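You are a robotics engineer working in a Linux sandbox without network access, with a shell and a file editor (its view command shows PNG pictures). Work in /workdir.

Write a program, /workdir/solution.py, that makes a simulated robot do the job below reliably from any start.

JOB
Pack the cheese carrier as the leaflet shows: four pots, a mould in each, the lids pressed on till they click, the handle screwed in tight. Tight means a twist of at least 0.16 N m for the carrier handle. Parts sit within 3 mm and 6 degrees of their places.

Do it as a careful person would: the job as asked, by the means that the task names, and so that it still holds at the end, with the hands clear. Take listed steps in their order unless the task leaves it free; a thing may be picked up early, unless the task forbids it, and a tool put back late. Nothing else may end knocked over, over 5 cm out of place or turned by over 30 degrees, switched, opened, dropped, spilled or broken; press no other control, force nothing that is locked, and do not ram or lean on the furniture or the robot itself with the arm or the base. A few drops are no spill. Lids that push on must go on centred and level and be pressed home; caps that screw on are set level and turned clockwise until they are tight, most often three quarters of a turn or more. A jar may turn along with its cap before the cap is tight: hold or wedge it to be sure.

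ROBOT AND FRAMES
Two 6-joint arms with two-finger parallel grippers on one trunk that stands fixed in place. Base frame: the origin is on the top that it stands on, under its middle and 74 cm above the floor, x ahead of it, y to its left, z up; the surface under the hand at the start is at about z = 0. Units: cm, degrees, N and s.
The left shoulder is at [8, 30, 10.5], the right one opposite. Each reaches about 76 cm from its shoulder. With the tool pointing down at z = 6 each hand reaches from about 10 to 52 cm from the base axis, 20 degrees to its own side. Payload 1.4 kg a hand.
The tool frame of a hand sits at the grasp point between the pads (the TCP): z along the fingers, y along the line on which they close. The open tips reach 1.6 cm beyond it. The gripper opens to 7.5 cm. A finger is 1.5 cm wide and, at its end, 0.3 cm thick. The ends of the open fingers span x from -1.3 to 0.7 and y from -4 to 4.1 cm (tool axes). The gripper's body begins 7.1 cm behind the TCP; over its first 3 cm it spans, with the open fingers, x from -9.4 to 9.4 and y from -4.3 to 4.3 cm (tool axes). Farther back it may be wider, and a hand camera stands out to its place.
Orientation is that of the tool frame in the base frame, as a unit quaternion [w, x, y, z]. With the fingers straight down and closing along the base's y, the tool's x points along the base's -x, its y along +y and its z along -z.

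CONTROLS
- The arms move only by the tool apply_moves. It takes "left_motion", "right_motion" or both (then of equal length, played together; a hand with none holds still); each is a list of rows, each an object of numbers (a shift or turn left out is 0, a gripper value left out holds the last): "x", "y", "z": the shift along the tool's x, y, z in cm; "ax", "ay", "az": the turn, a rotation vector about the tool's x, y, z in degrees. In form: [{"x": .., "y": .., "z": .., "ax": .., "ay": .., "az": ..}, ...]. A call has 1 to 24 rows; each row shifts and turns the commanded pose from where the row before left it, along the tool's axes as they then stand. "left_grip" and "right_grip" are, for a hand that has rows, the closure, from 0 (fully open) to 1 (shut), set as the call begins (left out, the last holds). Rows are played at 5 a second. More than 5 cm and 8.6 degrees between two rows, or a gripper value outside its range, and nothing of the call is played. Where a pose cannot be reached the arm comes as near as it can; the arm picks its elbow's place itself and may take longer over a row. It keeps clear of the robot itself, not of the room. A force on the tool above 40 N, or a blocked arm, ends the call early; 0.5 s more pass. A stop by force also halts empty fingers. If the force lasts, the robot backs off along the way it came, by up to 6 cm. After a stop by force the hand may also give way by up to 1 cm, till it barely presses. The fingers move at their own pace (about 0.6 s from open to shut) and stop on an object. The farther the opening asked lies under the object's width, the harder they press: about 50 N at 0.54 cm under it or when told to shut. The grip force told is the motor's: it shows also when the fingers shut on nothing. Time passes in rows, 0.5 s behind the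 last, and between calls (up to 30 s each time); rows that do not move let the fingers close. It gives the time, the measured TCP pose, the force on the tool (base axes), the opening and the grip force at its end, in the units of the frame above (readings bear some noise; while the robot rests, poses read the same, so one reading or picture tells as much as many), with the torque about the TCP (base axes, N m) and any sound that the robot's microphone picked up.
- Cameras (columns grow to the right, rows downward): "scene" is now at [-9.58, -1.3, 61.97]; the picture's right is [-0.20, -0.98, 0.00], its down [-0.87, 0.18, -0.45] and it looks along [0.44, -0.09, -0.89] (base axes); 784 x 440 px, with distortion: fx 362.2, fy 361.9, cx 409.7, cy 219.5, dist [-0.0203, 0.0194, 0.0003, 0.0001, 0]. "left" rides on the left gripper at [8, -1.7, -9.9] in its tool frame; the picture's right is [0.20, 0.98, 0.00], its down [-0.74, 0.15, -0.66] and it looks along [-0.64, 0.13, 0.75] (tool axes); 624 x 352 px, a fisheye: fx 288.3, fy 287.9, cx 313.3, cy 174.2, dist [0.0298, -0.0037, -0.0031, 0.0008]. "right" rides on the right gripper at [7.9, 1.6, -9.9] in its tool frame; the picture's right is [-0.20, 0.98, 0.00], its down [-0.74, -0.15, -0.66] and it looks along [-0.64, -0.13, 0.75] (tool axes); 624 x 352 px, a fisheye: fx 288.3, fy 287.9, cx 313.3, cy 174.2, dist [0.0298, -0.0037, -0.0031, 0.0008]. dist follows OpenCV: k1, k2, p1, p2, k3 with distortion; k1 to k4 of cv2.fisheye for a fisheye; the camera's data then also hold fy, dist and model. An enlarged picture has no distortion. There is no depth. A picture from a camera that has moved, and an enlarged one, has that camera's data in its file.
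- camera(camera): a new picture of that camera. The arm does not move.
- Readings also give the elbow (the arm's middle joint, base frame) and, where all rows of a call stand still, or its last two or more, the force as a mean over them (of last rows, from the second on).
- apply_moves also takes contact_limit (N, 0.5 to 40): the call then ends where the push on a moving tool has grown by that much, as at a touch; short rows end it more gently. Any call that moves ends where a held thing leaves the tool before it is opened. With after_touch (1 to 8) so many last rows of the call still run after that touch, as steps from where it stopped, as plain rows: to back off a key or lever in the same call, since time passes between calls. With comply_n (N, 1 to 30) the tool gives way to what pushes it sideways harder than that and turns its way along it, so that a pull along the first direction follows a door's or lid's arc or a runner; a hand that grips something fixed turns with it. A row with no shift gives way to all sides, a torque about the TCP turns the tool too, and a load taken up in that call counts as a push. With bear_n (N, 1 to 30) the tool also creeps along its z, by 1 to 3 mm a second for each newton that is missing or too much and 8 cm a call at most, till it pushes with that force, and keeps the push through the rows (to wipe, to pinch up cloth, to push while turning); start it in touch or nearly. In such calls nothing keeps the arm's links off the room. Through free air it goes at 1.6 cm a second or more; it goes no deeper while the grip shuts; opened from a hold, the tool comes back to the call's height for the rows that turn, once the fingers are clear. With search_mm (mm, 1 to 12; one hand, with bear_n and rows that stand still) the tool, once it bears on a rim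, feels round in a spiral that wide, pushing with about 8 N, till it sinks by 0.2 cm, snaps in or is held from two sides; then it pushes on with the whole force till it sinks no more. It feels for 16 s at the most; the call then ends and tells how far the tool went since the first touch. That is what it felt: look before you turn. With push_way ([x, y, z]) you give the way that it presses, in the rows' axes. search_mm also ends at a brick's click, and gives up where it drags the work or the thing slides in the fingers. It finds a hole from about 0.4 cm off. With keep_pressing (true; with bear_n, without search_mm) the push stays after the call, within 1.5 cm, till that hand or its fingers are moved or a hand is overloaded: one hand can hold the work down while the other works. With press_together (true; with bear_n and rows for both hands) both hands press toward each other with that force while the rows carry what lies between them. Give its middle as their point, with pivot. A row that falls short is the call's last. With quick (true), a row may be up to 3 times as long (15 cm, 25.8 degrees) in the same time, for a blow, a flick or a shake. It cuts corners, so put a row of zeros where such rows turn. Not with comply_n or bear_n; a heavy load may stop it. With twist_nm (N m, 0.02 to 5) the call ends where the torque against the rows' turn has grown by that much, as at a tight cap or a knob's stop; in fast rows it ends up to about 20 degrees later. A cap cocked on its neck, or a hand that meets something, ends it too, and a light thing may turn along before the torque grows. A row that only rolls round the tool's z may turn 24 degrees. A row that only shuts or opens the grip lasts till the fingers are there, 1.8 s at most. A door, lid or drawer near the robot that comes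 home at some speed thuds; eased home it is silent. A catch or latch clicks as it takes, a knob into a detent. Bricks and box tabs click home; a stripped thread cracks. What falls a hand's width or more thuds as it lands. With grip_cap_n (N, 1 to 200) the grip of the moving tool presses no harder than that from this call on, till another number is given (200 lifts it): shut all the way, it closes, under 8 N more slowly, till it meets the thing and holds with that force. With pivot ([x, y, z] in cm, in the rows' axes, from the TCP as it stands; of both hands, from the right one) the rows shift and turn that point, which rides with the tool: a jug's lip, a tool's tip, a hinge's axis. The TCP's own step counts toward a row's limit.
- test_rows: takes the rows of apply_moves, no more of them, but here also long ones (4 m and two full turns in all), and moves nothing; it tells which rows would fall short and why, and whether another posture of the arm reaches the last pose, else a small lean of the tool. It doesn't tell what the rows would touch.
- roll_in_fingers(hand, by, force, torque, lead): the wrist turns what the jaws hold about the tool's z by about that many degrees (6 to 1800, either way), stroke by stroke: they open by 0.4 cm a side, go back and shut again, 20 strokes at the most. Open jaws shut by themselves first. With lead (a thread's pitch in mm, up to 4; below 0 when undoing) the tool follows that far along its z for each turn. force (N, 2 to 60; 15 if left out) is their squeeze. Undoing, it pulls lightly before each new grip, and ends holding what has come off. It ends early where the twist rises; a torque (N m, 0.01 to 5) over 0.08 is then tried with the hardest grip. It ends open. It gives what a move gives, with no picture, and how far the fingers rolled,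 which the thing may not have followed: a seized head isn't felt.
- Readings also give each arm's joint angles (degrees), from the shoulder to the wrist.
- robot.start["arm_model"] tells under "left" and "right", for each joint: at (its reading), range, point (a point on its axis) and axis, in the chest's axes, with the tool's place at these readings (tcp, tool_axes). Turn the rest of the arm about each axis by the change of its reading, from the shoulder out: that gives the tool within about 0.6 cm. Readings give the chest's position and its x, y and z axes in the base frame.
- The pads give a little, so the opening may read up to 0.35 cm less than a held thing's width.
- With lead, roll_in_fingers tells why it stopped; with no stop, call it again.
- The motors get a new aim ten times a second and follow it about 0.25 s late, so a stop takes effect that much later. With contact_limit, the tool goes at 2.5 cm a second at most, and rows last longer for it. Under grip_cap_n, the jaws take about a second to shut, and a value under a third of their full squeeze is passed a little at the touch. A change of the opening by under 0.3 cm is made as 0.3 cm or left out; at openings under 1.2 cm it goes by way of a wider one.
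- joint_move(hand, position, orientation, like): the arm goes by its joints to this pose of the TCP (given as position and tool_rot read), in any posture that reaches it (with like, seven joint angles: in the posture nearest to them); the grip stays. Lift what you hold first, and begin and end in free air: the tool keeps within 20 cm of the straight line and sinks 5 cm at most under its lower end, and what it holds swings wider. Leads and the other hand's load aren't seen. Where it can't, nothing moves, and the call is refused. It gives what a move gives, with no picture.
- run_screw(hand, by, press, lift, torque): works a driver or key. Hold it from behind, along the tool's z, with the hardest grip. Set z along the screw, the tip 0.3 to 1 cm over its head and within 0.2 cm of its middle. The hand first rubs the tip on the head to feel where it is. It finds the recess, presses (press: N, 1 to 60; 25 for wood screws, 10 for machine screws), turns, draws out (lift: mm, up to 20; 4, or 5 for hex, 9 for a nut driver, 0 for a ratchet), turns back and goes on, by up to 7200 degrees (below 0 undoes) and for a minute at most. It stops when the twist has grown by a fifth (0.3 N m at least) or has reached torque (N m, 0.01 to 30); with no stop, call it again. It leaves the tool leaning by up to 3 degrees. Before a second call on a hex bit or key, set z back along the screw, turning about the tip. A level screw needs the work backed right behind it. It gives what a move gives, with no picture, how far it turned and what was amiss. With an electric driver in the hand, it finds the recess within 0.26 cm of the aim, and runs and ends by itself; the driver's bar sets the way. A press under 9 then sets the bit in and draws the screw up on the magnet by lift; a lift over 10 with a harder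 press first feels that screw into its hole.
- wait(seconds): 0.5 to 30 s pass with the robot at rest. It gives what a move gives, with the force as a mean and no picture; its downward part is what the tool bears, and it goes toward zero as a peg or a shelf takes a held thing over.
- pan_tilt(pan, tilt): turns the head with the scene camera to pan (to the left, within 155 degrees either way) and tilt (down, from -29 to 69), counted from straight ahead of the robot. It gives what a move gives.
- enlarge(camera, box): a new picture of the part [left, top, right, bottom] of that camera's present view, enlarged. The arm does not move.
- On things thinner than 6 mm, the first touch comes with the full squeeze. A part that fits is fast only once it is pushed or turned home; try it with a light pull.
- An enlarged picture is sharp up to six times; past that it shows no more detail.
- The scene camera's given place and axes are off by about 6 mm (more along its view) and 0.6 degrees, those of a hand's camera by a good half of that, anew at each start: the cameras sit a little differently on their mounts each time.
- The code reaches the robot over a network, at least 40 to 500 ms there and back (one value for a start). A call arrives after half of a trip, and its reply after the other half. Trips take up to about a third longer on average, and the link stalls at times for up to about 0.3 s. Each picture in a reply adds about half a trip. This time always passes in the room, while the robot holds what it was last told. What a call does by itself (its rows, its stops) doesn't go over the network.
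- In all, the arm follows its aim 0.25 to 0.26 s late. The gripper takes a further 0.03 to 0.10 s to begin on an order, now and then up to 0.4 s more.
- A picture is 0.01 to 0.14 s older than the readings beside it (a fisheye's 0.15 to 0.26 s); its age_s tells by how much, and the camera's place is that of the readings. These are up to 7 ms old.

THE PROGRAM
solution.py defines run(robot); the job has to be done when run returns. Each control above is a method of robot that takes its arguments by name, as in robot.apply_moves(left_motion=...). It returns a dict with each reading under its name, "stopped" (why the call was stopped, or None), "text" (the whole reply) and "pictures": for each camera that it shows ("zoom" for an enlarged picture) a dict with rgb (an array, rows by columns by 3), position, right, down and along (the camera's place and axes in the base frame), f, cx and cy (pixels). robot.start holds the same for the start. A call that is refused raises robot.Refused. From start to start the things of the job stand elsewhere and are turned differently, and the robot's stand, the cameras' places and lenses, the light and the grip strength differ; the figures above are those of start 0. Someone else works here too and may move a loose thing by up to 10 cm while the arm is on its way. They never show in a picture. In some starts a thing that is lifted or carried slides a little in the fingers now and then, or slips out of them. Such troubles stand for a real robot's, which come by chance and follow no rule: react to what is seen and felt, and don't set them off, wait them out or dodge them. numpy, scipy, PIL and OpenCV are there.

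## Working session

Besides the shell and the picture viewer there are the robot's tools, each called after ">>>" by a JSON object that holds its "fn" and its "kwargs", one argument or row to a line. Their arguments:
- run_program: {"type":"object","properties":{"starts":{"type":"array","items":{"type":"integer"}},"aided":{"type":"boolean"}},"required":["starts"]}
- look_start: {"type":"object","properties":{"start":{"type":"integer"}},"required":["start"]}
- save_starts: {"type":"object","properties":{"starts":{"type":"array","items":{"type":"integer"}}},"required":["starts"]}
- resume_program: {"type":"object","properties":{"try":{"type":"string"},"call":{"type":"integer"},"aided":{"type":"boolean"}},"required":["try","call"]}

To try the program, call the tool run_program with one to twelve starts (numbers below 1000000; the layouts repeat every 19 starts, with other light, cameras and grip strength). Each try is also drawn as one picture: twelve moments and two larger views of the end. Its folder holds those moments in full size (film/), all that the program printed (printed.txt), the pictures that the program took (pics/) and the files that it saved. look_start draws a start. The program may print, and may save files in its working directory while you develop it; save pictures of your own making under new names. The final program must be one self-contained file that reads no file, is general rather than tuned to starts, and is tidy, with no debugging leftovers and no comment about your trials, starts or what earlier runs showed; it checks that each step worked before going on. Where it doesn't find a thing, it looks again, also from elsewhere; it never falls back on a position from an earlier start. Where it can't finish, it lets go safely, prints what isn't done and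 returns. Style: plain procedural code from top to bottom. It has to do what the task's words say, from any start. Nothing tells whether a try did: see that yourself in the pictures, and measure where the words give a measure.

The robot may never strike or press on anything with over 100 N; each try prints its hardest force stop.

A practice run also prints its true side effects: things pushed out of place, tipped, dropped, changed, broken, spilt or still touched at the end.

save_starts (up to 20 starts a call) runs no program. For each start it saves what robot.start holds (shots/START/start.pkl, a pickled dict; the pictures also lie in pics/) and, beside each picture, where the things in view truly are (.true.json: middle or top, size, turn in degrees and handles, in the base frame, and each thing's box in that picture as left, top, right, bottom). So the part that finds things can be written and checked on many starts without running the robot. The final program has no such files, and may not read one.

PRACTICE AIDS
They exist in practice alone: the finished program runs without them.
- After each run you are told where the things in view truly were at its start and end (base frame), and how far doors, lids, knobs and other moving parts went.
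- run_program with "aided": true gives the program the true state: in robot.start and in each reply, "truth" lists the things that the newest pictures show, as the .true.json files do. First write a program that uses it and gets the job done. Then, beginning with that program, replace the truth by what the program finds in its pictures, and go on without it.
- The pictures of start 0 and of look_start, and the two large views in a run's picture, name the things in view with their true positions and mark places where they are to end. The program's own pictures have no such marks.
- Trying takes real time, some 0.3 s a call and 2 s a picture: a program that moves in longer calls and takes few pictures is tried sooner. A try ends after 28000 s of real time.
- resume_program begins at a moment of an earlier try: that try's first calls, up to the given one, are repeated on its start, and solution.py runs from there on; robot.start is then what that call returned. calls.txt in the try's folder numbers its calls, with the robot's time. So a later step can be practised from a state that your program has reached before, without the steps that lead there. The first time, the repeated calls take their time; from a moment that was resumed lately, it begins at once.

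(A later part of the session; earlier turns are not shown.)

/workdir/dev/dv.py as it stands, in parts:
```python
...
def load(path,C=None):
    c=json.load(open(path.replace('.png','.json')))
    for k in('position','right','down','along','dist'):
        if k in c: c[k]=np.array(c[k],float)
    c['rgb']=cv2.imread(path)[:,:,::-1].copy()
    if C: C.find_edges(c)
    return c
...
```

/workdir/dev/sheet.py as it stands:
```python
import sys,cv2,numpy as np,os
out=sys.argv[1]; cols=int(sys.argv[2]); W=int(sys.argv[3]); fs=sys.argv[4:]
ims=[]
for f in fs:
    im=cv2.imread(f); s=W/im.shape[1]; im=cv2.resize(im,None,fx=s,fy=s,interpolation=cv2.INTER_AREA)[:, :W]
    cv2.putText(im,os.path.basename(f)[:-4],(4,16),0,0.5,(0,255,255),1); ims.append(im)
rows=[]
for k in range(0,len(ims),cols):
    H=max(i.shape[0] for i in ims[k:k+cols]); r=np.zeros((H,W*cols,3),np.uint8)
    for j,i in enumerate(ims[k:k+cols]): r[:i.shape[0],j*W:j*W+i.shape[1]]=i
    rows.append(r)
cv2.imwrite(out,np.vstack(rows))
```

```bash
cd /workdir/runs/010_start7; head -135 printed.txt | cut -c1-240; grep -E "HANDLE|STROKE" printed.txt
```

```text
#252 t=341.2 w=635  right_motion=16 right_grip=0.0 -> [21.35, -42.76, 17.06] F [0.5, 0.7, -1.4] T [-0.02, -0.02, -0.03] w 7.42 0.1  
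    v254 loose_handle [ 22.91 -29.64   1.62] [0.11 0.99 0.02] fit 0.72/148; [ 49.98 -16.68   1.97] [ 0.13  0.99 -0.02] fit 0.28/136; [51.12  1.    1.89] [ 0.01 -1.   -0.01] fit 0.25/138
#255 t=346.4 w=646  right_motion=13 right_grip=0.0 -> [21.19, -25.2, 7.73] F [0.2, -0.7, 0.6] T [0.03, -0.04, 0.0] w 7.42 0.1  
    v256 loose_handle [ 23.93 -30.59   2.03] [0.02 1.   0.02] fit 0.53/106; [ 25.92 -12.23   1.55] [-0.17 -0.98  0.08] fit 0.29/89; [ 16.4  -26.18   1.89] [ 0.86  0.51 -0.  ] fit 0.20/136
    RIGHTING handle [ 23.93 -30.59   2.03] [0.02 1.   0.02] 88.81 -25 [ 39.88 -19.55   0.56] [0. 0. 1.] 17.11 [ 0.86  0.26 -0.44]
#257 t=350.6 w=655  right_motion=15 right_grip=0.4 -> [24.12, -20.99, 5.89] F [-0.1, 0.6, 0.2] T [0.02, 0.03, -0.01] w 4.54 0.1  
    v258 sight [ 24.3  -30.93   2.57] [0.07 1.   0.01] fit 0.80/133
#259 t=352.9 w=662  right_motion=4 contact_limit=12 -> [24.97, -21.34, 3.36] F [-0.3, 0.5, 0.7] T [0.01, 0.01, -0.02] w 4.54 0.1  
#260 t=353.7 w=663  right_motion=1 -> [25.01, -21.43, 3.14] F [-0.1, -0.1, 0.0] T [-0.02, -0.02, 0.01] w 4.54 0.0  
    grasp error [-0.01 -0.05 -0.1 ] [ 8.36 -0.02  4.6 ]
#261 t=355.1 w=666  right_motion=1 right_grip=1.0 grip_cap_n=35 -> [25.05, -21.44, 3.13] F [-0.1, 0.0, 0.0] T [-0.01, -0.04, -0.04] w 2.83 31.5  
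#262 t=360.0 w=679  right_motion=21 -> [39.2, -19.79, 12.99] F [0.3, -0.3, -0.8] T [-0.01, 0.06, 0.04] w 2.83 31.7  
    v263 held [ 39.46 -19.71   3.4 ] [0.02 0.01 1.  ] fit 0.93/105
#264 t=361.3 w=684  right_motion=1 -> [39.46, -19.75, 11.69] F [-0.5, -0.3, 0.1] T [0.01, 0.03, -0.03] w 2.83 31.1  
#265 t=363.7 w=690  right_motion=9 contact_limit=7 -> [40.06, -19.38, 9.13] F [-0.4, -0.9, 1.0] T [-0.05, 0.1, 0.02] w 2.83 31.4  
    put down error [ 0.62  0.31 -1.01]
#266 t=364.7 w=692  right_motion=1 right_grip=0.4 grip_cap_n=200 -> [39.88, -19.46, 8.78] F [0.1, -0.4, 0.4] T [-0.02, 0.01, 0.02] w 4.51 0.0  
#267 t=366.2 w=695  right_motion=4 -> [38.41, -19.96, 11.0] F [0.0, 0.8, -1.0] T [-0.03, -0.03, -0.02] w 4.51 0.1  
SAVED handle 267
#268 t=368.8 w=698  right_motion=10 right_grip=0.0 -> [37.35, -20.25, 14.77] F [0.0, 0.6, -0.1] T [0.03, -0.02, 0.0] w 7.5 0.1  
    v269 loose_handle [ 40.21 -19.06   0.55] [0.01 0.   1.  ] fit 0.77/137; [45.61 -9.54  1.78] [-0.01 -1.    0.02] fit 0.32/115; [ 57.31 -15.42   2.17] [-1.   -0.01 -0.04] fit 0.27/147
    level [ 0.11 -0.44 -0.  ] skew [-3.69  1.38 -0.95] q [18. 16. 80. 77. 92.  1.] at [ 40.21 -19.06   0.55]
    PLAN handle 4 [ 40.32 -19.04   0.57] 20 17.68 101.32
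#270 t=370.6 w=703  right_motion=3 right_grip=0.4 -> [40.4, -19.13, 13.4] F [1.5, 0.0, 1.0] T [0.01, 0.04, 0.03] w 4.51 0.0  
    v271 sight [ 40.42 -19.1    0.37] [-0.01  0.    1.  ] fit 0.73/137
    level [ 0.27  0.63 -0.01] skew [-3.17  1.81 -0.79] q [18. 14. 86. 64. 92.  2.] at [ 40.42 -19.1    0.37]
#272 t=373.0 w=709  right_motion=4 contact_limit=12 -> [40.17, -18.96, 9.92] F [0.0, 0.3, 0.4] T [0.04, 0.03, 0.0] w 4.51 0.0  
    grasp error [-0.04  0.09  0.02] [ 3.16 -0.11  9.02]
#273 t=374.4 w=711  right_motion=1 right_grip=1.0 grip_cap_n=35 -> [40.15, -19.03, 9.93] F [-0.4, -0.2, -0.1] T [0.01, -0.02, 0.02] w 2.86 31.8  
#274 t=377.5 w=718  right_motion=19 -> [34.88, -3.48, 20.1] F [-0.3, -0.7, -0.3] T [0.0, 0.02, -0.02] w 2.86 32.0  {'right hand out of reach, approached as far as the arm can': 'row 12 (row 12: joint 4 at its end (1 is at the shoulder); sho
    level [-0.6  -0.75  0.03] skew [-3.28  0.91 -1.08] q [ 42.  28.  51.  88.  81. -32.] at [32.47  3.6   0.09]
    v275 seat [35.08 -3.42 10.51] [-0.02  0.01  1.  ] fit 0.83/116; [32.73  3.39 -0.01] [-0. -0.  1.] fit 0.80/1220
    below off [-0.04 -0.15  0.2 ] 0.83
#276 t=380.3 w=726  right_motion=6 -> [32.81, 3.26, 14.14] F [-0.4, -0.9, -0.7] T [0.0, -0.03, 0.01] w 2.86 32.1  
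#277 t=381.1 w=728  right_motion=1 -> [32.6, 3.08, 14.25] F [0.4, 1.0, 0.1] T [-0.03, -0.02, -0.01] w 2.86 31.8  
    level [-0.49  0.51 -0.1 ] skew [-2.6   0.96 -0.95] q [ 50.  32.  59.  75.  82. -23.] at [33.18  3.42  0.  ]
    v278 seat [32.36  2.6   4.88] [0.02 0.05 1.  ] fit 0.73/118; [33.05  3.3  -0.01] [-0.  0.  1.] fit 0.76/1146
    below off [ 0.05  0.01 -0.05] 0.0
    hover error [-0.7  -0.69  0.33] [1.17 2.76]
#279 t=383.1 w=734  right_motion=1 -> [33.05, 3.27, 13.91] F [0.9, 2.1, -0.5] T [-0.03, 0.0, -0.02] w 2.86 31.8  
    level [-0.08  0.34 -0.04] skew [-2.34  1.15 -0.85] q [ 50.  29.  64.  70.  81. -24.] at [33.12  3.32 -0.04]
    v280 seat [32.96  3.34  4.34] [0.01 0.02 1.  ] fit 0.76/118; [33.04  3.3  -0.04] [-0.  0.  1.] fit 0.77/1091
    below off [-0.05 -0.1   0.22] 0.0
    hover error [-0.08  0.04 -0.18] [0.56 0.93]
#281 t=384.9 w=739  right_motion=1 -> [33.02, 3.09, 13.65] F [-1.6, -0.3, -0.6] T [-0.02, 0.0, -0.03] w 2.86 32.0  
    mouth error [-0.02  0.01  0.06]
SAVED over stud 281
#282 t=385.9 w=742  right_motion=2 contact_limit=10 -> [33.0, 3.11, 12.86] F [0.7, 0.0, -0.7] T [-0.06, -0.17, -0.03] w 2.86 32.2  
    seat error [-0.04  0.03 -0.03]
    level [ 0.05 -0.04  0.01] skew [-2.41  1.15 -0.86] q [ 50.  27.  70.  65.  81. -24.] at [33.    3.28 -0.12]
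    v283 on [33.04  3.34  3.23] [-0.01  0.    1.  ] fit 0.78/102; [33.01  3.29 -0.12] [ 0. -0.  1.] fit 0.77/1076
    HANDLE on [0.03 0.05 0.39] [-0.3   0.03] 0.78 carrier [33.01  3.29 -0.12] 2.37
#284 t=388.5 w=751  right_motion=4 -> [32.96, 3.06, 12.79] F [-1.0, -1.3, 3.6] T [-0.1, -0.07, -0.05] w 2.86 32.0  
    level [0.15 0.11 0.01] skew [-2.47  1.32 -0.8 ] q [ 50.  27.  70.  65.  81. -24.] at [33.04  3.25 -0.16]
    v285 pressed [33.05  3.34  3.19] [-0. -0.  1.] fit 0.80/103; [33.01  3.28 -0.16] [0. 0. 1.] fit 0.76/1062
    HANDLE pressed [0.04 0.06 0.38] [-0.26 -0.03] 0.8 carrier [33.01  3.28 -0.16] 2.31
#286 t=390.6 w=760  right_motion=3 -> [32.96, 3.06, 12.79] F [-1.2, 0.1, 3.3] T [-0.1, -0.12, 0.02] w 2.86 32.0  
#287 t=394.2 w=771  right_motion=15 twist_nm=0.15 -> [32.84, 3.1, 12.88] F [-3.9, -2.7, 2.3] T [-0.03, -0.14, 0.06] w 2.86 32.5  
#288 t=395.4 w=777  right_motion=3 -> [32.82, 3.1, 12.9] F [-2.2, -1.3, 2.7] T [-0.08, -0.02, 0.0] w 2.86 32.0  
    STROKE 0 84.35 False [32.82  3.1  12.9 ]
    level [ 2.   -1.29 -0.69] skew [-4.58  1.31 -0.07] q [ 54.  32.  62.  77. 112.  62.] at [32.78  2.79 -0.05]
    v289 end [33.02  3.17  3.38] [-0.01 -0.01  1.  ] fit 0.80/112; [33.07  3.24 -0.05] [ 0. -0.  1.] fit 0.63/1104
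    HANDLE end [-0.05 -0.07  0.47] [-0.54 -0.62] 0.8 carrier [33.07  3.24 -0.05] 1.06
#290 t=397.9 w=787  right_motion=4 -> [32.83, 3.11, 12.97] F [-0.5, -0.8, 1.5] T [0.08, -0.03, 0.01] w 2.86 32.6  
#291 t=398.9 w=790  right_motion=1 right_grip=0.39 grip_cap_n=200 -> [32.93, 3.3, 12.98] F [0.2, 0.2, 0.1] T [0.01, 0.01, 0.0] w 4.54 0.1  
#292 t=401.9 w=796  right_motion=12 -> [32.74, 3.19, 13.39] F [-0.3, -0.5, -0.1] T [0.0, 0.0, -0.02] w 4.54 0.0  
    level [-1.77  1.14 -0.39] skew [-2.56  0.9   0.23] q [ 49.  28.  68.  67.  78. -24.] at [33.24  3.74 -0.07]
    v293 start [32.99  3.34  3.27] [-0. -0.  1.] fit 0.79/134; [32.98  3.33 -0.09] [-0.  0.  1.] fit 0.77/1041
    HANDLE start [0.01 0.01 0.4 ] [-0.25 -0.13] 0.79 carrier [32.98  3.33 -0.09] 1.19
#294 t=403.8 w=802  right_motion=1 -> [33.0, 3.31, 12.82] F [1.4, 1.0, 0.5] T [-0.03, 0.04, 0.03] w 4.54 0.0  
#295 t=406.2 w=809  right_motion=1 right_grip=1.0 grip_cap_n=20 -> [32.92, 3.28, 12.72] F [-0.5, -0.2, 0.2] T [0.03, 0.07, -0.01] w 2.88 16.4  
#296 t=407.6 w=814  right_motion=4 -> [32.91, 3.28, 12.67] F [-1.2, -1.4, 4.8] T [0.07, 0.01, -0.02] w 2.88 16.3  
#297 t=408.8 w=818  right_motion=3 -> [32.91, 3.28, 12.67] F [-0.8, -0.8, 3.6] T [0.04, 0.05, 0.01] w 2.88 17.0  
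#298 t=412.5 w=833  right_motion=15 twist_nm=0.15 -> [32.83, 3.14, 12.71] F [-1.2, -1.3, 3.6] T [0.05, 0.03, 0.03] w 2.88 16.9  
#299 t=413.7 w=838  right_motion=3 -> [32.85, 3.12, 12.72] F [-0.4, -1.8, 4.7] T [0.06, 0.03, 0.0] w 2.88 16.6  
    STROKE 1 168.91 False [32.85  3.12 12.72]
    level [ 1.6  -0.56 -0.42] skew [-4.02  1.35  0.74] q [ 53.  34.  59.  80. 108.  60.] at [32.79  2.9  -0.04]
    v300 end [32.9   3.19  3.32] [-0. -0.  1.] fit 0.76/115; [32.92  3.25 -0.04] [ 0. -0.  1.] fit 0.62/1136
    HANDLE end [-0.02 -0.06  0.4 ] [-0.09 -0.19] 0.76 carrier [32.92  3.25 -0.04] 0.77
#301 t=416.1 w=849  right_motion=4 -> [32.84, 3.15, 12.76] F [-1.0, -0.9, 0.8] T [0.04, -0.03, 0.05] w 2.88 16.7  
#302 t=417.1 w=854  right_motion=1 right_grip=0.39 grip_cap_n=200 -> [32.83, 3.16, 12.76] F [-0.1, -0.5, 0.2] T [0.01, -0.03, 0.0] w 4.59 0.0  
#303 t=420.2 w=859  right_motion=12 -> [32.99, 3.16, 12.7] F [-3.0, -3.2, -1.9] T [0.03, 0.02, 0.0] w 4.59 0.1  
    level [-1.3   0.28 -0.16] skew [-2.86  0.7   0.74] q [ 50.  32.  62.  72.  81. -24.] at [33.04  3.59 -0.02]
    v304 start [32.99  3.32  3.29] [-0.01 -0.    1.  ] fit 0.79/138; [32.98  3.3  -0.03] [-0.  0.  1.] fit 0.75/1078
    HANDLE start [0.02 0.02 0.35] [-0.33 -0.02] 0.79 carrier [32.98  3.3  -0.03] 0.75
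#305 t=422.0 w=864  right_motion=1 -> [32.94, 3.21, 12.4] F [0.8, 1.3, 0.0] T [0.05, 0.01, -0.02] w 4.59 0.1  
#306 t=422.8 w=866  right_motion=1 -> [32.93, 3.25, 12.83] F [0.5, -0.5, -0.4] T [0.06, -0.01, -0.03] w 4.59 0.1  
#307 t=424.8 w=871  right_motion=1 right_grip=1.0 grip_cap_n=20 -> [32.86, 3.23, 13.03] F [0.1, 1.6, 0.6] T [0.03, 0.05, 0.01] w 2.88 16.5  
#308 t=426.2 w=876  right_motion=4 -> [32.88, 3.2, 12.98] F [0.4, 1.1, 5.2] T [-0.01, 0.09, -0.03] w 2.88 17.0  
#309 t=427.4 w=880  right_motion=3 -> [32.88, 3.2, 12.98] F [-0.2, -0.9, 4.7] T [-0.02, 0.05, -0.04] w 2.88 16.9  
#310 t=431.9 w=897  right_motion=15 twist_nm=0.15 -> [32.72, 3.24, 13.07] F [-0.1, -0.5, 4.3] T [0.04, 0.05, 0.06] w 2.88 16.7  
#311 t=433.1 w=902  right_motion=3 -> [32.73, 3.22, 13.07] F [-0.6, -1.6, 3.1] T [0.05, 0.01, 0.01] w 2.88 17.0  
    STROKE 2 253.31 False [32.73  3.22 13.07]
    level [ 1.58 -0.72 -0.45] skew [-4.39  1.02  1.26] q [ 53.  36.  55.  82. 108.  60.] at [32.82  2.99 -0.02]
    v312 end [32.93  3.27  3.32] [-0.01 -0.01  1.  ] fit 0.79/118; [32.98  3.35 -0.02] [-0.  0.  1.] fit 0.65/1146
    HANDLE end [-0.05 -0.08  0.39] [-0.39 -0.67] 0.79 carrier [32.98  3.35 -0.02] 0.02
#313 t=435.8 w=913  right_motion=4 -> [32.74, 3.25, 13.12] F [-1.2, -3.0, 0.1] T [0.13, -0.02, 0.02] w 2.88 16.5  
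#314 t=436.8 w=915  right_motion=1 right_grip=0.39 grip_cap_n=200 -> [32.72, 3.29, 13.12] F [-0.8, -1.3, -0.6] T [0.0, 0.01, -0.02] w 4.59 0.1  
#315 t=439.8 w=919  right_motion=12 -> [32.79, 3.29, 13.26] F [-1.0, -1.1, -0.5] T [0.0, -0.02, 0.0] w 4.59 0.0  
    level [-1.45  0.72 -0.22] skew [-2.83  0.58  1.38] q [ 50.  31.  62.  72.  81. -25.] at [33.15  3.62 -0.02]
    v316 start [33.    3.28  3.29] [-0.01 -0.    1.  ] fit 0.79/139; [32.99  3.28 -0.03] [-0.  0.  1.] fit 0.75/1075
    HANDLE start [0.02 0.   0.37] [-0.41 -0.21] 0.79 carrier [32.99  3.28 -0.03] 0.03
#317 t=441.6 w=925  right_motion=1 -> [32.9, 3.2, 12.68] F [0.5, 1.4, 0.3] T [-0.01, -0.04, -0.01] w 4.59 0.0  
#318 t=442.4 w=926  right_motion=1 -> [32.95, 3.15, 12.6] F [1.6, 1.9, 0.9] T [-0.06, 0.01, -0.02] w 4.59 0.2  
#319 t=444.5 w=931  right_motion=1 right_grip=1.0 grip_cap_n=20 -> [32.88, 3.11, 12.69] F [-0.3, -0.2, -0.1] T [0.03, 0.0, 0.02] w 2.88 16.6  
#320 t=445.9 w=934  right_motion=4 -> [32.88, 3.1, 12.65] F [-0.3, 0.1, 4.6] T [0.03, 0.03, 0.01] w 2.88 16.4  
#321 t=447.1 w=937  right_motion=3 -> [32.88, 3.1, 12.65] F [-0.3, -0.7, 4.3] T [0.0, -0.01, -0.01] w 2.88 16.5  
#322 t=450.7 w=949  right_motion=15 twist_nm=0.15 -> [32.69, 3.17, 12.73] F [-2.1, -2.9, 3.0] T [0.1, -0.03, 0.03] w 2.86 15.9  
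#323 t=451.9 w=953  right_motion=3 -> [32.72, 3.15, 12.74] F [-1.1, -0.8, 4.9] T [0.06, 0.03, -0.01] w 2.86 16.3  
    STROKE 3 338.04 False [32.72  3.15 12.74]
    level [ 1.46 -0.48 -0.37] skew [-4.14  1.04  1.83] q [ 53.  36.  56.  82. 108.  59.] at [32.92  2.98 -0.02]
    v324 end [33.    3.24  3.3 ] [-0.01 -0.01  1.  ] fit 0.78/116; [33.03  3.3  -0.02] [-0.  0.  1.] fit 0.63/1155
    HANDLE end [-0.03 -0.06  0.35] [-0.39 -0.68] 0.78 carrier [33.03  3.3  -0.02] -0.55
#325 t=454.3 w=964  right_motion=4 -> [32.75, 3.16, 12.79] F [-1.6, -0.2, 0.4] T [0.09, 0.01, 0.06] w 2.86 16.0  
#326 t=455.3 w=967  right_motion=1 right_grip=0.39 grip_cap_n=200 -> [32.74, 3.18, 12.78] F [-0.7, 0.1, -0.3] T [-0.01, 0.04, -0.04] w 4.56 0.0  
#327 t=458.3 w=971  right_motion=12 -> [33.14, 3.04, 12.96] F [-0.1, 0.1, 1.0] T [0.0, 0.03, -0.01] w 4.56 0.1  
    level [-1.33  0.31 -0.15] skew [-2.93  0.39  1.81] q [ 50.  32.  62.  72.  82. -26.] at [33.06  3.58 -0.03]
    v328 start [33.01  3.29  3.22] [-0.01 -0.    1.  ] fit 0.82/138; [32.99  3.27 -0.04] [-0.  0.  1.] fit 0.74/1095
    HANDLE start [0.03 0.02 0.3 ] [-0.56 -0.06] 0.82 carrier [32.99  3.27 -0.04] -0.4
#329 t=460.2 w=976  right_motion=1 -> [32.9, 3.09, 12.42] F [0.9, -0.1, 0.9] T [0.0, 0.02, 0.02] w 4.56 0.0  
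#330 t=461.0 w=977  right_motion=1 -> [32.97, 3.23, 12.72] F [1.8, 2.4, 0.8] T [-0.05, 0.01, 0.02] w 4.56 0.0  
#331 t=463.1 w=981  right_motion=1 right_grip=1.0 grip_cap_n=20 -> [32.96, 3.18, 12.85] F [1.8, 1.5, 1.1] T [-0.06, 0.0, -0.02] w 2.86 16.1  
#332 t=464.6 w=985  right_motion=4 -> [32.83, 3.28, 12.72] F [-1.9, -3.7, 2.5] T [0.07, -0.02, -0.02] w 2.86 16.8  
#333 t=465.8 w=988  right_motion=3 -> [32.88, 3.24, 12.74] F [-0.9, -1.5, 3.2] T [0.04, 0.02, 0.0] w 2.86 16.4  
#334 t=470.2 w=998  right_motion=15 twist_nm=0.15 -> [32.73, 3.17, 12.83] F [-1.1, -1.5, 3.8] T [0.01, 0.06, -0.01] w 2.86 17.1  
#335 t=471.4 w=1001  right_motion=3 -> [32.76, 3.15, 12.84] F [0.3, -0.2, 5.3] T [-0.01, 0.0, 0.03] w 2.86 16.8  
    STROKE 4 422.68 False [32.76  3.15 12.84]
    level [ 1.37 -0.28 -0.33] skew [-4.05  0.94  2.25] q [ 53.  34.  58.  80. 108.  58.] at [32.94  3.   -0.02]
    v336 end [32.97  3.24  3.3 ] [-0.01 -0.01  1.  ] fit 0.78/116; [33.01  3.3  -0.02] [-0.  0.  1.] fit 0.64/1146
    HANDLE end [-0.04 -0.06  0.36] [-0.83 -0.58] 0.78 carrier [33.01  3.3  -0.02] -0.95
#337 t=473.9 w=1011  right_motion=4 -> [32.74, 3.2, 12.86] F [-0.5, -1.4, -0.1] T [0.1, -0.02, 0.05] w 2.86 16.9  
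#338 t=474.9 w=1014  right_motion=1 right_grip=0.39 grip_cap_n=200 -> [32.84, 3.28, 12.98] F [-0.3, -1.2, -0.3] T [0.0, -0.02, -0.01] w 4.56 0.1  
#339 t=477.9 w=1018  right_motion=12 -> [32.58, 3.15, 13.01] F [-1.1, -0.8, -0.6] T [-0.02, -0.01, -0.02] w 4.56 0.1  
    level [-1.22  0.19 -0.15] skew [-2.99  0.27  2.23] q [ 50.  31.  64.  72.  80. -26.] at [33.07  3.58 -0.01]
    v340 start [33.03  3.31  3.25] [-0.01 -0.01  1.  ] fit 0.79/130; [33.02  3.3  -0.01] [0. 0. 1.] fit 0.76/1103
    HANDLE on [0.03 0.05 0.39] [-0.3   0.03] 0.78 carrier [33.01  3.29 -0.12] 2.37
    HANDLE pressed [0.04 0.06 0.38] [-0.26 -0.03] 0.8 carrier [33.01  3.28 -0.16] 2.31
    STROKE 0 84.35 False [32.82  3.1  12.9 ]
    HANDLE end [-0.05 -0.07  0.47] [-0.54 -0.62] 0.8 carrier [33.07  3.24 -0.05] 1.06
    HANDLE start [0.01 0.01 0.4 ] [-0.25 -0.13] 0.79 carrier [32.98  3.33 -0.09] 1.19
    STROKE 1 168.91 False [32.85  3.12 12.72]
    HANDLE end [-0.02 -0.06  0.4 ] [-0.09 -0.19] 0.76 carrier [32.92  3.25 -0.04] 0.77
    HANDLE start [0.02 0.02 0.35] [-0.33 -0.02] 0.79 carrier [32.98  3.3  -0.03] 0.75
    STROKE 2 253.31 False [32.73  3.22 13.07]
    HANDLE end [-0.05 -0.08  0.39] [-0.39 -0.67] 0.79 carrier [32.98  3.35 -0.02] 0.02
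    HANDLE start [0.02 0.   0.37] [-0.41 -0.21] 0.79 carrier [32.99  3.28 -0.03] 0.03
    STROKE 3 338.04 False [32.72  3.15 12.74]
    HANDLE end [-0.03 -0.06  0.35] [-0.39 -0.68] 0.78 carrier [33.03  3.3  -0.02] -0.55
    HANDLE start [0.03 0.02 0.3 ] [-0.56 -0.06] 0.82 carrier [32.99  3.27 -0.04] -0.4
    STROKE 4 422.68 False [32.76  3.15 12.84]
    HANDLE end [-0.04 -0.06  0.36] [-0.83 -0.58] 0.78 carrier [33.01  3.3  -0.02] -0.95
    HANDLE start [0.01 0.02 0.3 ] [-0.45 -0.29] 0.79 carrier [33.02  3.3  -0.01] -0.81
    STROKE 5 507.34 False [32.77  3.14 12.54]
    HANDLE end [-0.06 -0.07  0.33] [-0.48 -0.64] 0.75 carrier [33.06  3.3  -0.06] -1.37
    HANDLE start [0.03 0.05 0.22] [-0.43 -0.27] 0.81 carrier [33.    3.29 -0.03] -1.11
    STROKE 6 592.16 False [32.75  3.2  12.67]
    HANDLE end [-0.05 -0.07  0.29] [-0.49 -0.54] 0.77 carrier [32.97  3.34 -0.02] -1.5
    HANDLE start [0.02 0.03 0.23] [-0.44 -0.25] 0.8 carrier [33.01  3.3  -0.04] -1.34
    STROKE 7 677.09 False [32.82  3.19 12.91]
    HANDLE end [-0.05 -0.06  0.26] [-0.53 -0.62] 0.84 carrier [32.97  3.34 -0.04] -1.78
    HANDLE start [ 0.01 -0.    0.24] [-0.53 -0.32] 0.81 carrier [33.02  3.28 -0.01] -1.62
    STROKE 8 761.39 False [32.75  3.17 12.96]
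    HANDLE end [-0.05 -0.05  0.25] [-0.62 -0.63] 0.81 carrier [33.01  3.31 -0.05] -1.97
    HANDLE start [0.03 0.03 0.14] [-0.52 -0.06] 0.81 carrier [33.03  3.29 -0.05] -1.8
    STROKE 9 846.06 False [32.8   3.22 12.52]
    HANDLE end [-0.05 -0.06  0.21] [-0.6  -0.53] 0.78 carrier [32.96  3.36 -0.01] -2.04
    HANDLE start [0.02 0.01 0.15] [-0.6  -0.18] 0.79 carrier [33.01  3.29 -0.03] -1.91
```

View /workdir/runs/010_start7/film.png

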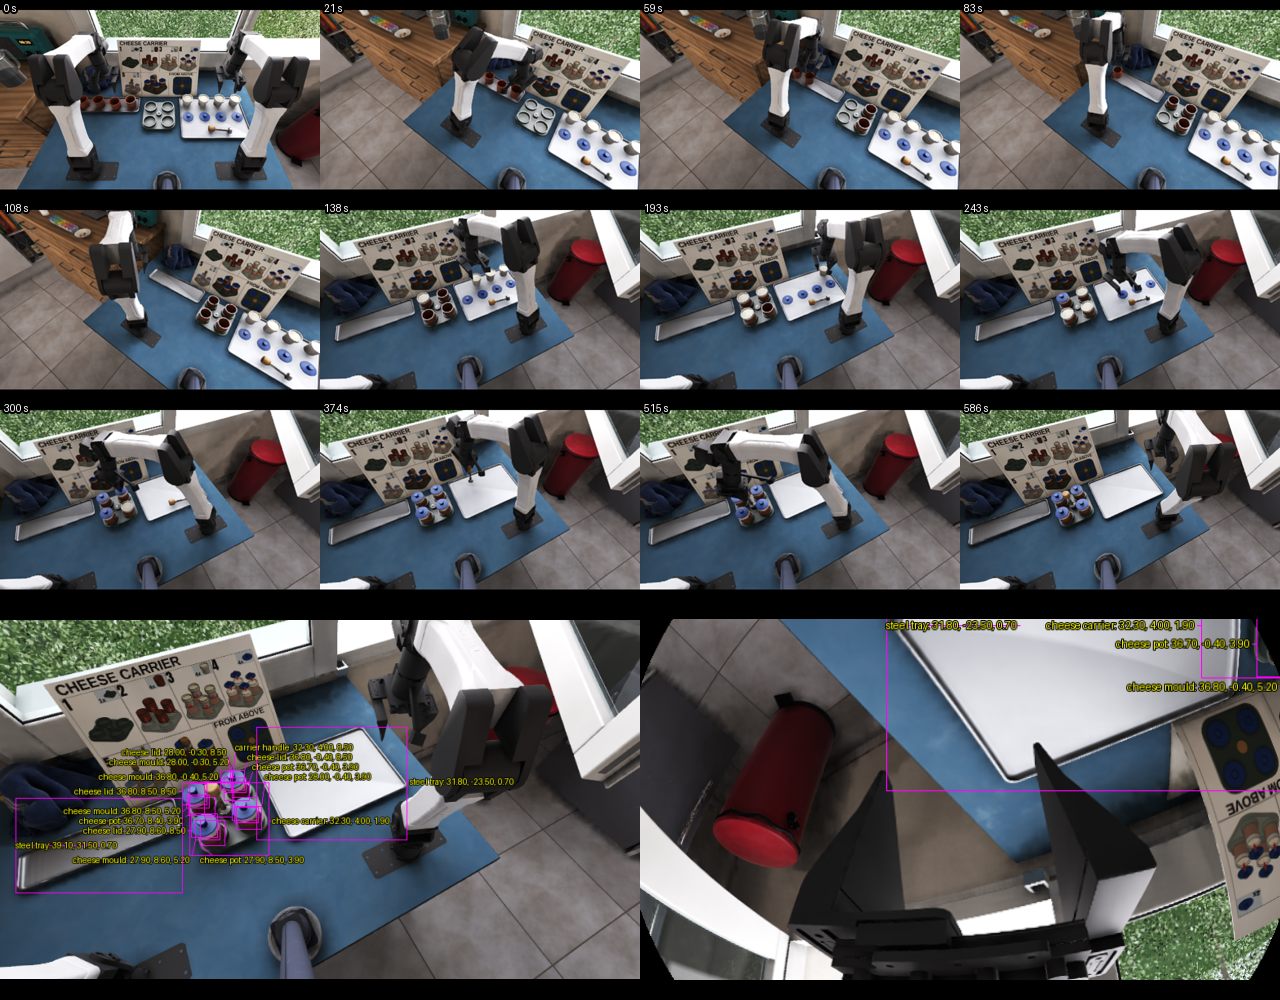

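```bash
cd /workdir/dev; R=../runs/010_start7; python - <<'E'
import pickle
log={e[0]:e for e in pickle.load(open('/workdir/runs/010_start7/log.pkl','rb'))}
print(log[274][3]['text']); print([k for k in log[274][3]])
print(log[395][3]['text'])
E
python sheet.py /tmp/s1.png 3 520 $R/v256*.jpg $R/v258*.jpg $R/v263*.jpg $R/v269*.jpg $R/v271*.jpg $R/v275*.jpg $R/v278*.jpg $R/v283*.jpg $R/v289*.jpg
```

```text
clock: 377.5
left_position: [22.87, 44.1, 17.0]
left_tool_rot: [0.075, -0.345, 0.935, 0.032]
left_contact_force: [0.7, -0.5, -0.2]
left_torque: [0.03, -0.04, 0.01]
left_grip_width: 7.45
left_gripper_force: 0.0
left_joint angles: [-39.5, -9.4, 0.0, 102.0, 78.1, 90.7, 0.9]
left_elbow: [4.19, 28.49, 36.59]
right_position: [34.88, -3.48, 20.1]
right_tool_rot: [0.11, -0.602, 0.786, 0.087]
right_contact_force: [-0.3, -0.7, -0.3]
right_torque: [0.0, 0.02, -0.02]
right_grip_width: 2.86
right_gripper_force: 32.0
right_joint angles: [42.2, 27.8, 0.0, 51.1, 87.6, 81.1, -31.7]
right_elbow: [16.6, -20.42, 33.9]
right hand out of reach, approached as far as the arm can: row 12 (row 12: joint 4 at its end (1 is at the shoulder); short by 0.6 cm and 2.0 degrees)
right joints allow a turn about the tool's z of: [10.0, -80.0]
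chest position: [-0.01, 0.02, 10.49]
chest axes: [[1.0, 0.0, 0.0], [0.0, 1.0, 0.0], [0.0, 0.0, 1.0]]
head pan, tilt: [-26.9, 58.4]
['stopped', 'text', 'clock', 'left_position', 'left_tool_rot', 'left_contact_force', 'left_torque', 'left_grip_width', 'left_gripper_force', 'left_joint angles', 'left_elbow', 'right_position', 'right_tool_rot', 'right_contact_force', 'right_torque', 'right_grip_width', 'right_gripper_force', 'right_joint angles', 'right_elbow', 'right hand out of reach, approached as far as the arm can', "right joints allow a turn about the tool's z of", 'chest position', 'chest axes', 'head pan, tilt']
clock: 566.1
left_position: [22.86, 44.1, 17.0]
left_tool_rot: [0.074, -0.345, 0.935, 0.032]
left_contact_force: [-0.2, -0.3, -0.1]
left_mean force: [0.04, -0.02, 0.18]
left_torque: [-0.01, 0.0, 0.0]
left_grip_width: 7.45
left_gripper_force: 0.0
left_joint angles: [-39.5, -9.4, 0.0, 102.0, 78.2, 90.7, 0.9]
left_elbow: [4.19, 28.49, 36.59]
right_position: [32.8, 3.22, 12.52]
right_tool_rot: [0.152, 0.043, 0.987, -0.038]
right_contact_force: [-1.1, -2.5, 2.9]
right_mean force: [-0.96, -1.84, 2.62]
right_torque: [0.19, -0.03, 0.03]
right_grip_width: 2.88
right_gripper_force: 16.5
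right_joint angles: [52.8, 36.2, 0.0, 55.7, 81.5, 106.9, 56.8]
right_elbow: [16.59, -16.0, 31.8]
right joints allow a turn about the tool's z of: [60.0, -180.0]
chest position: [-0.01, 0.02, 10.49]
chest axes: [[1.0, 0.0, 0.0], [0.0, 1.0, 0.0], [0.0, 0.0, 1.0]]
head pan, tilt: [-26.9, 58.4]
```

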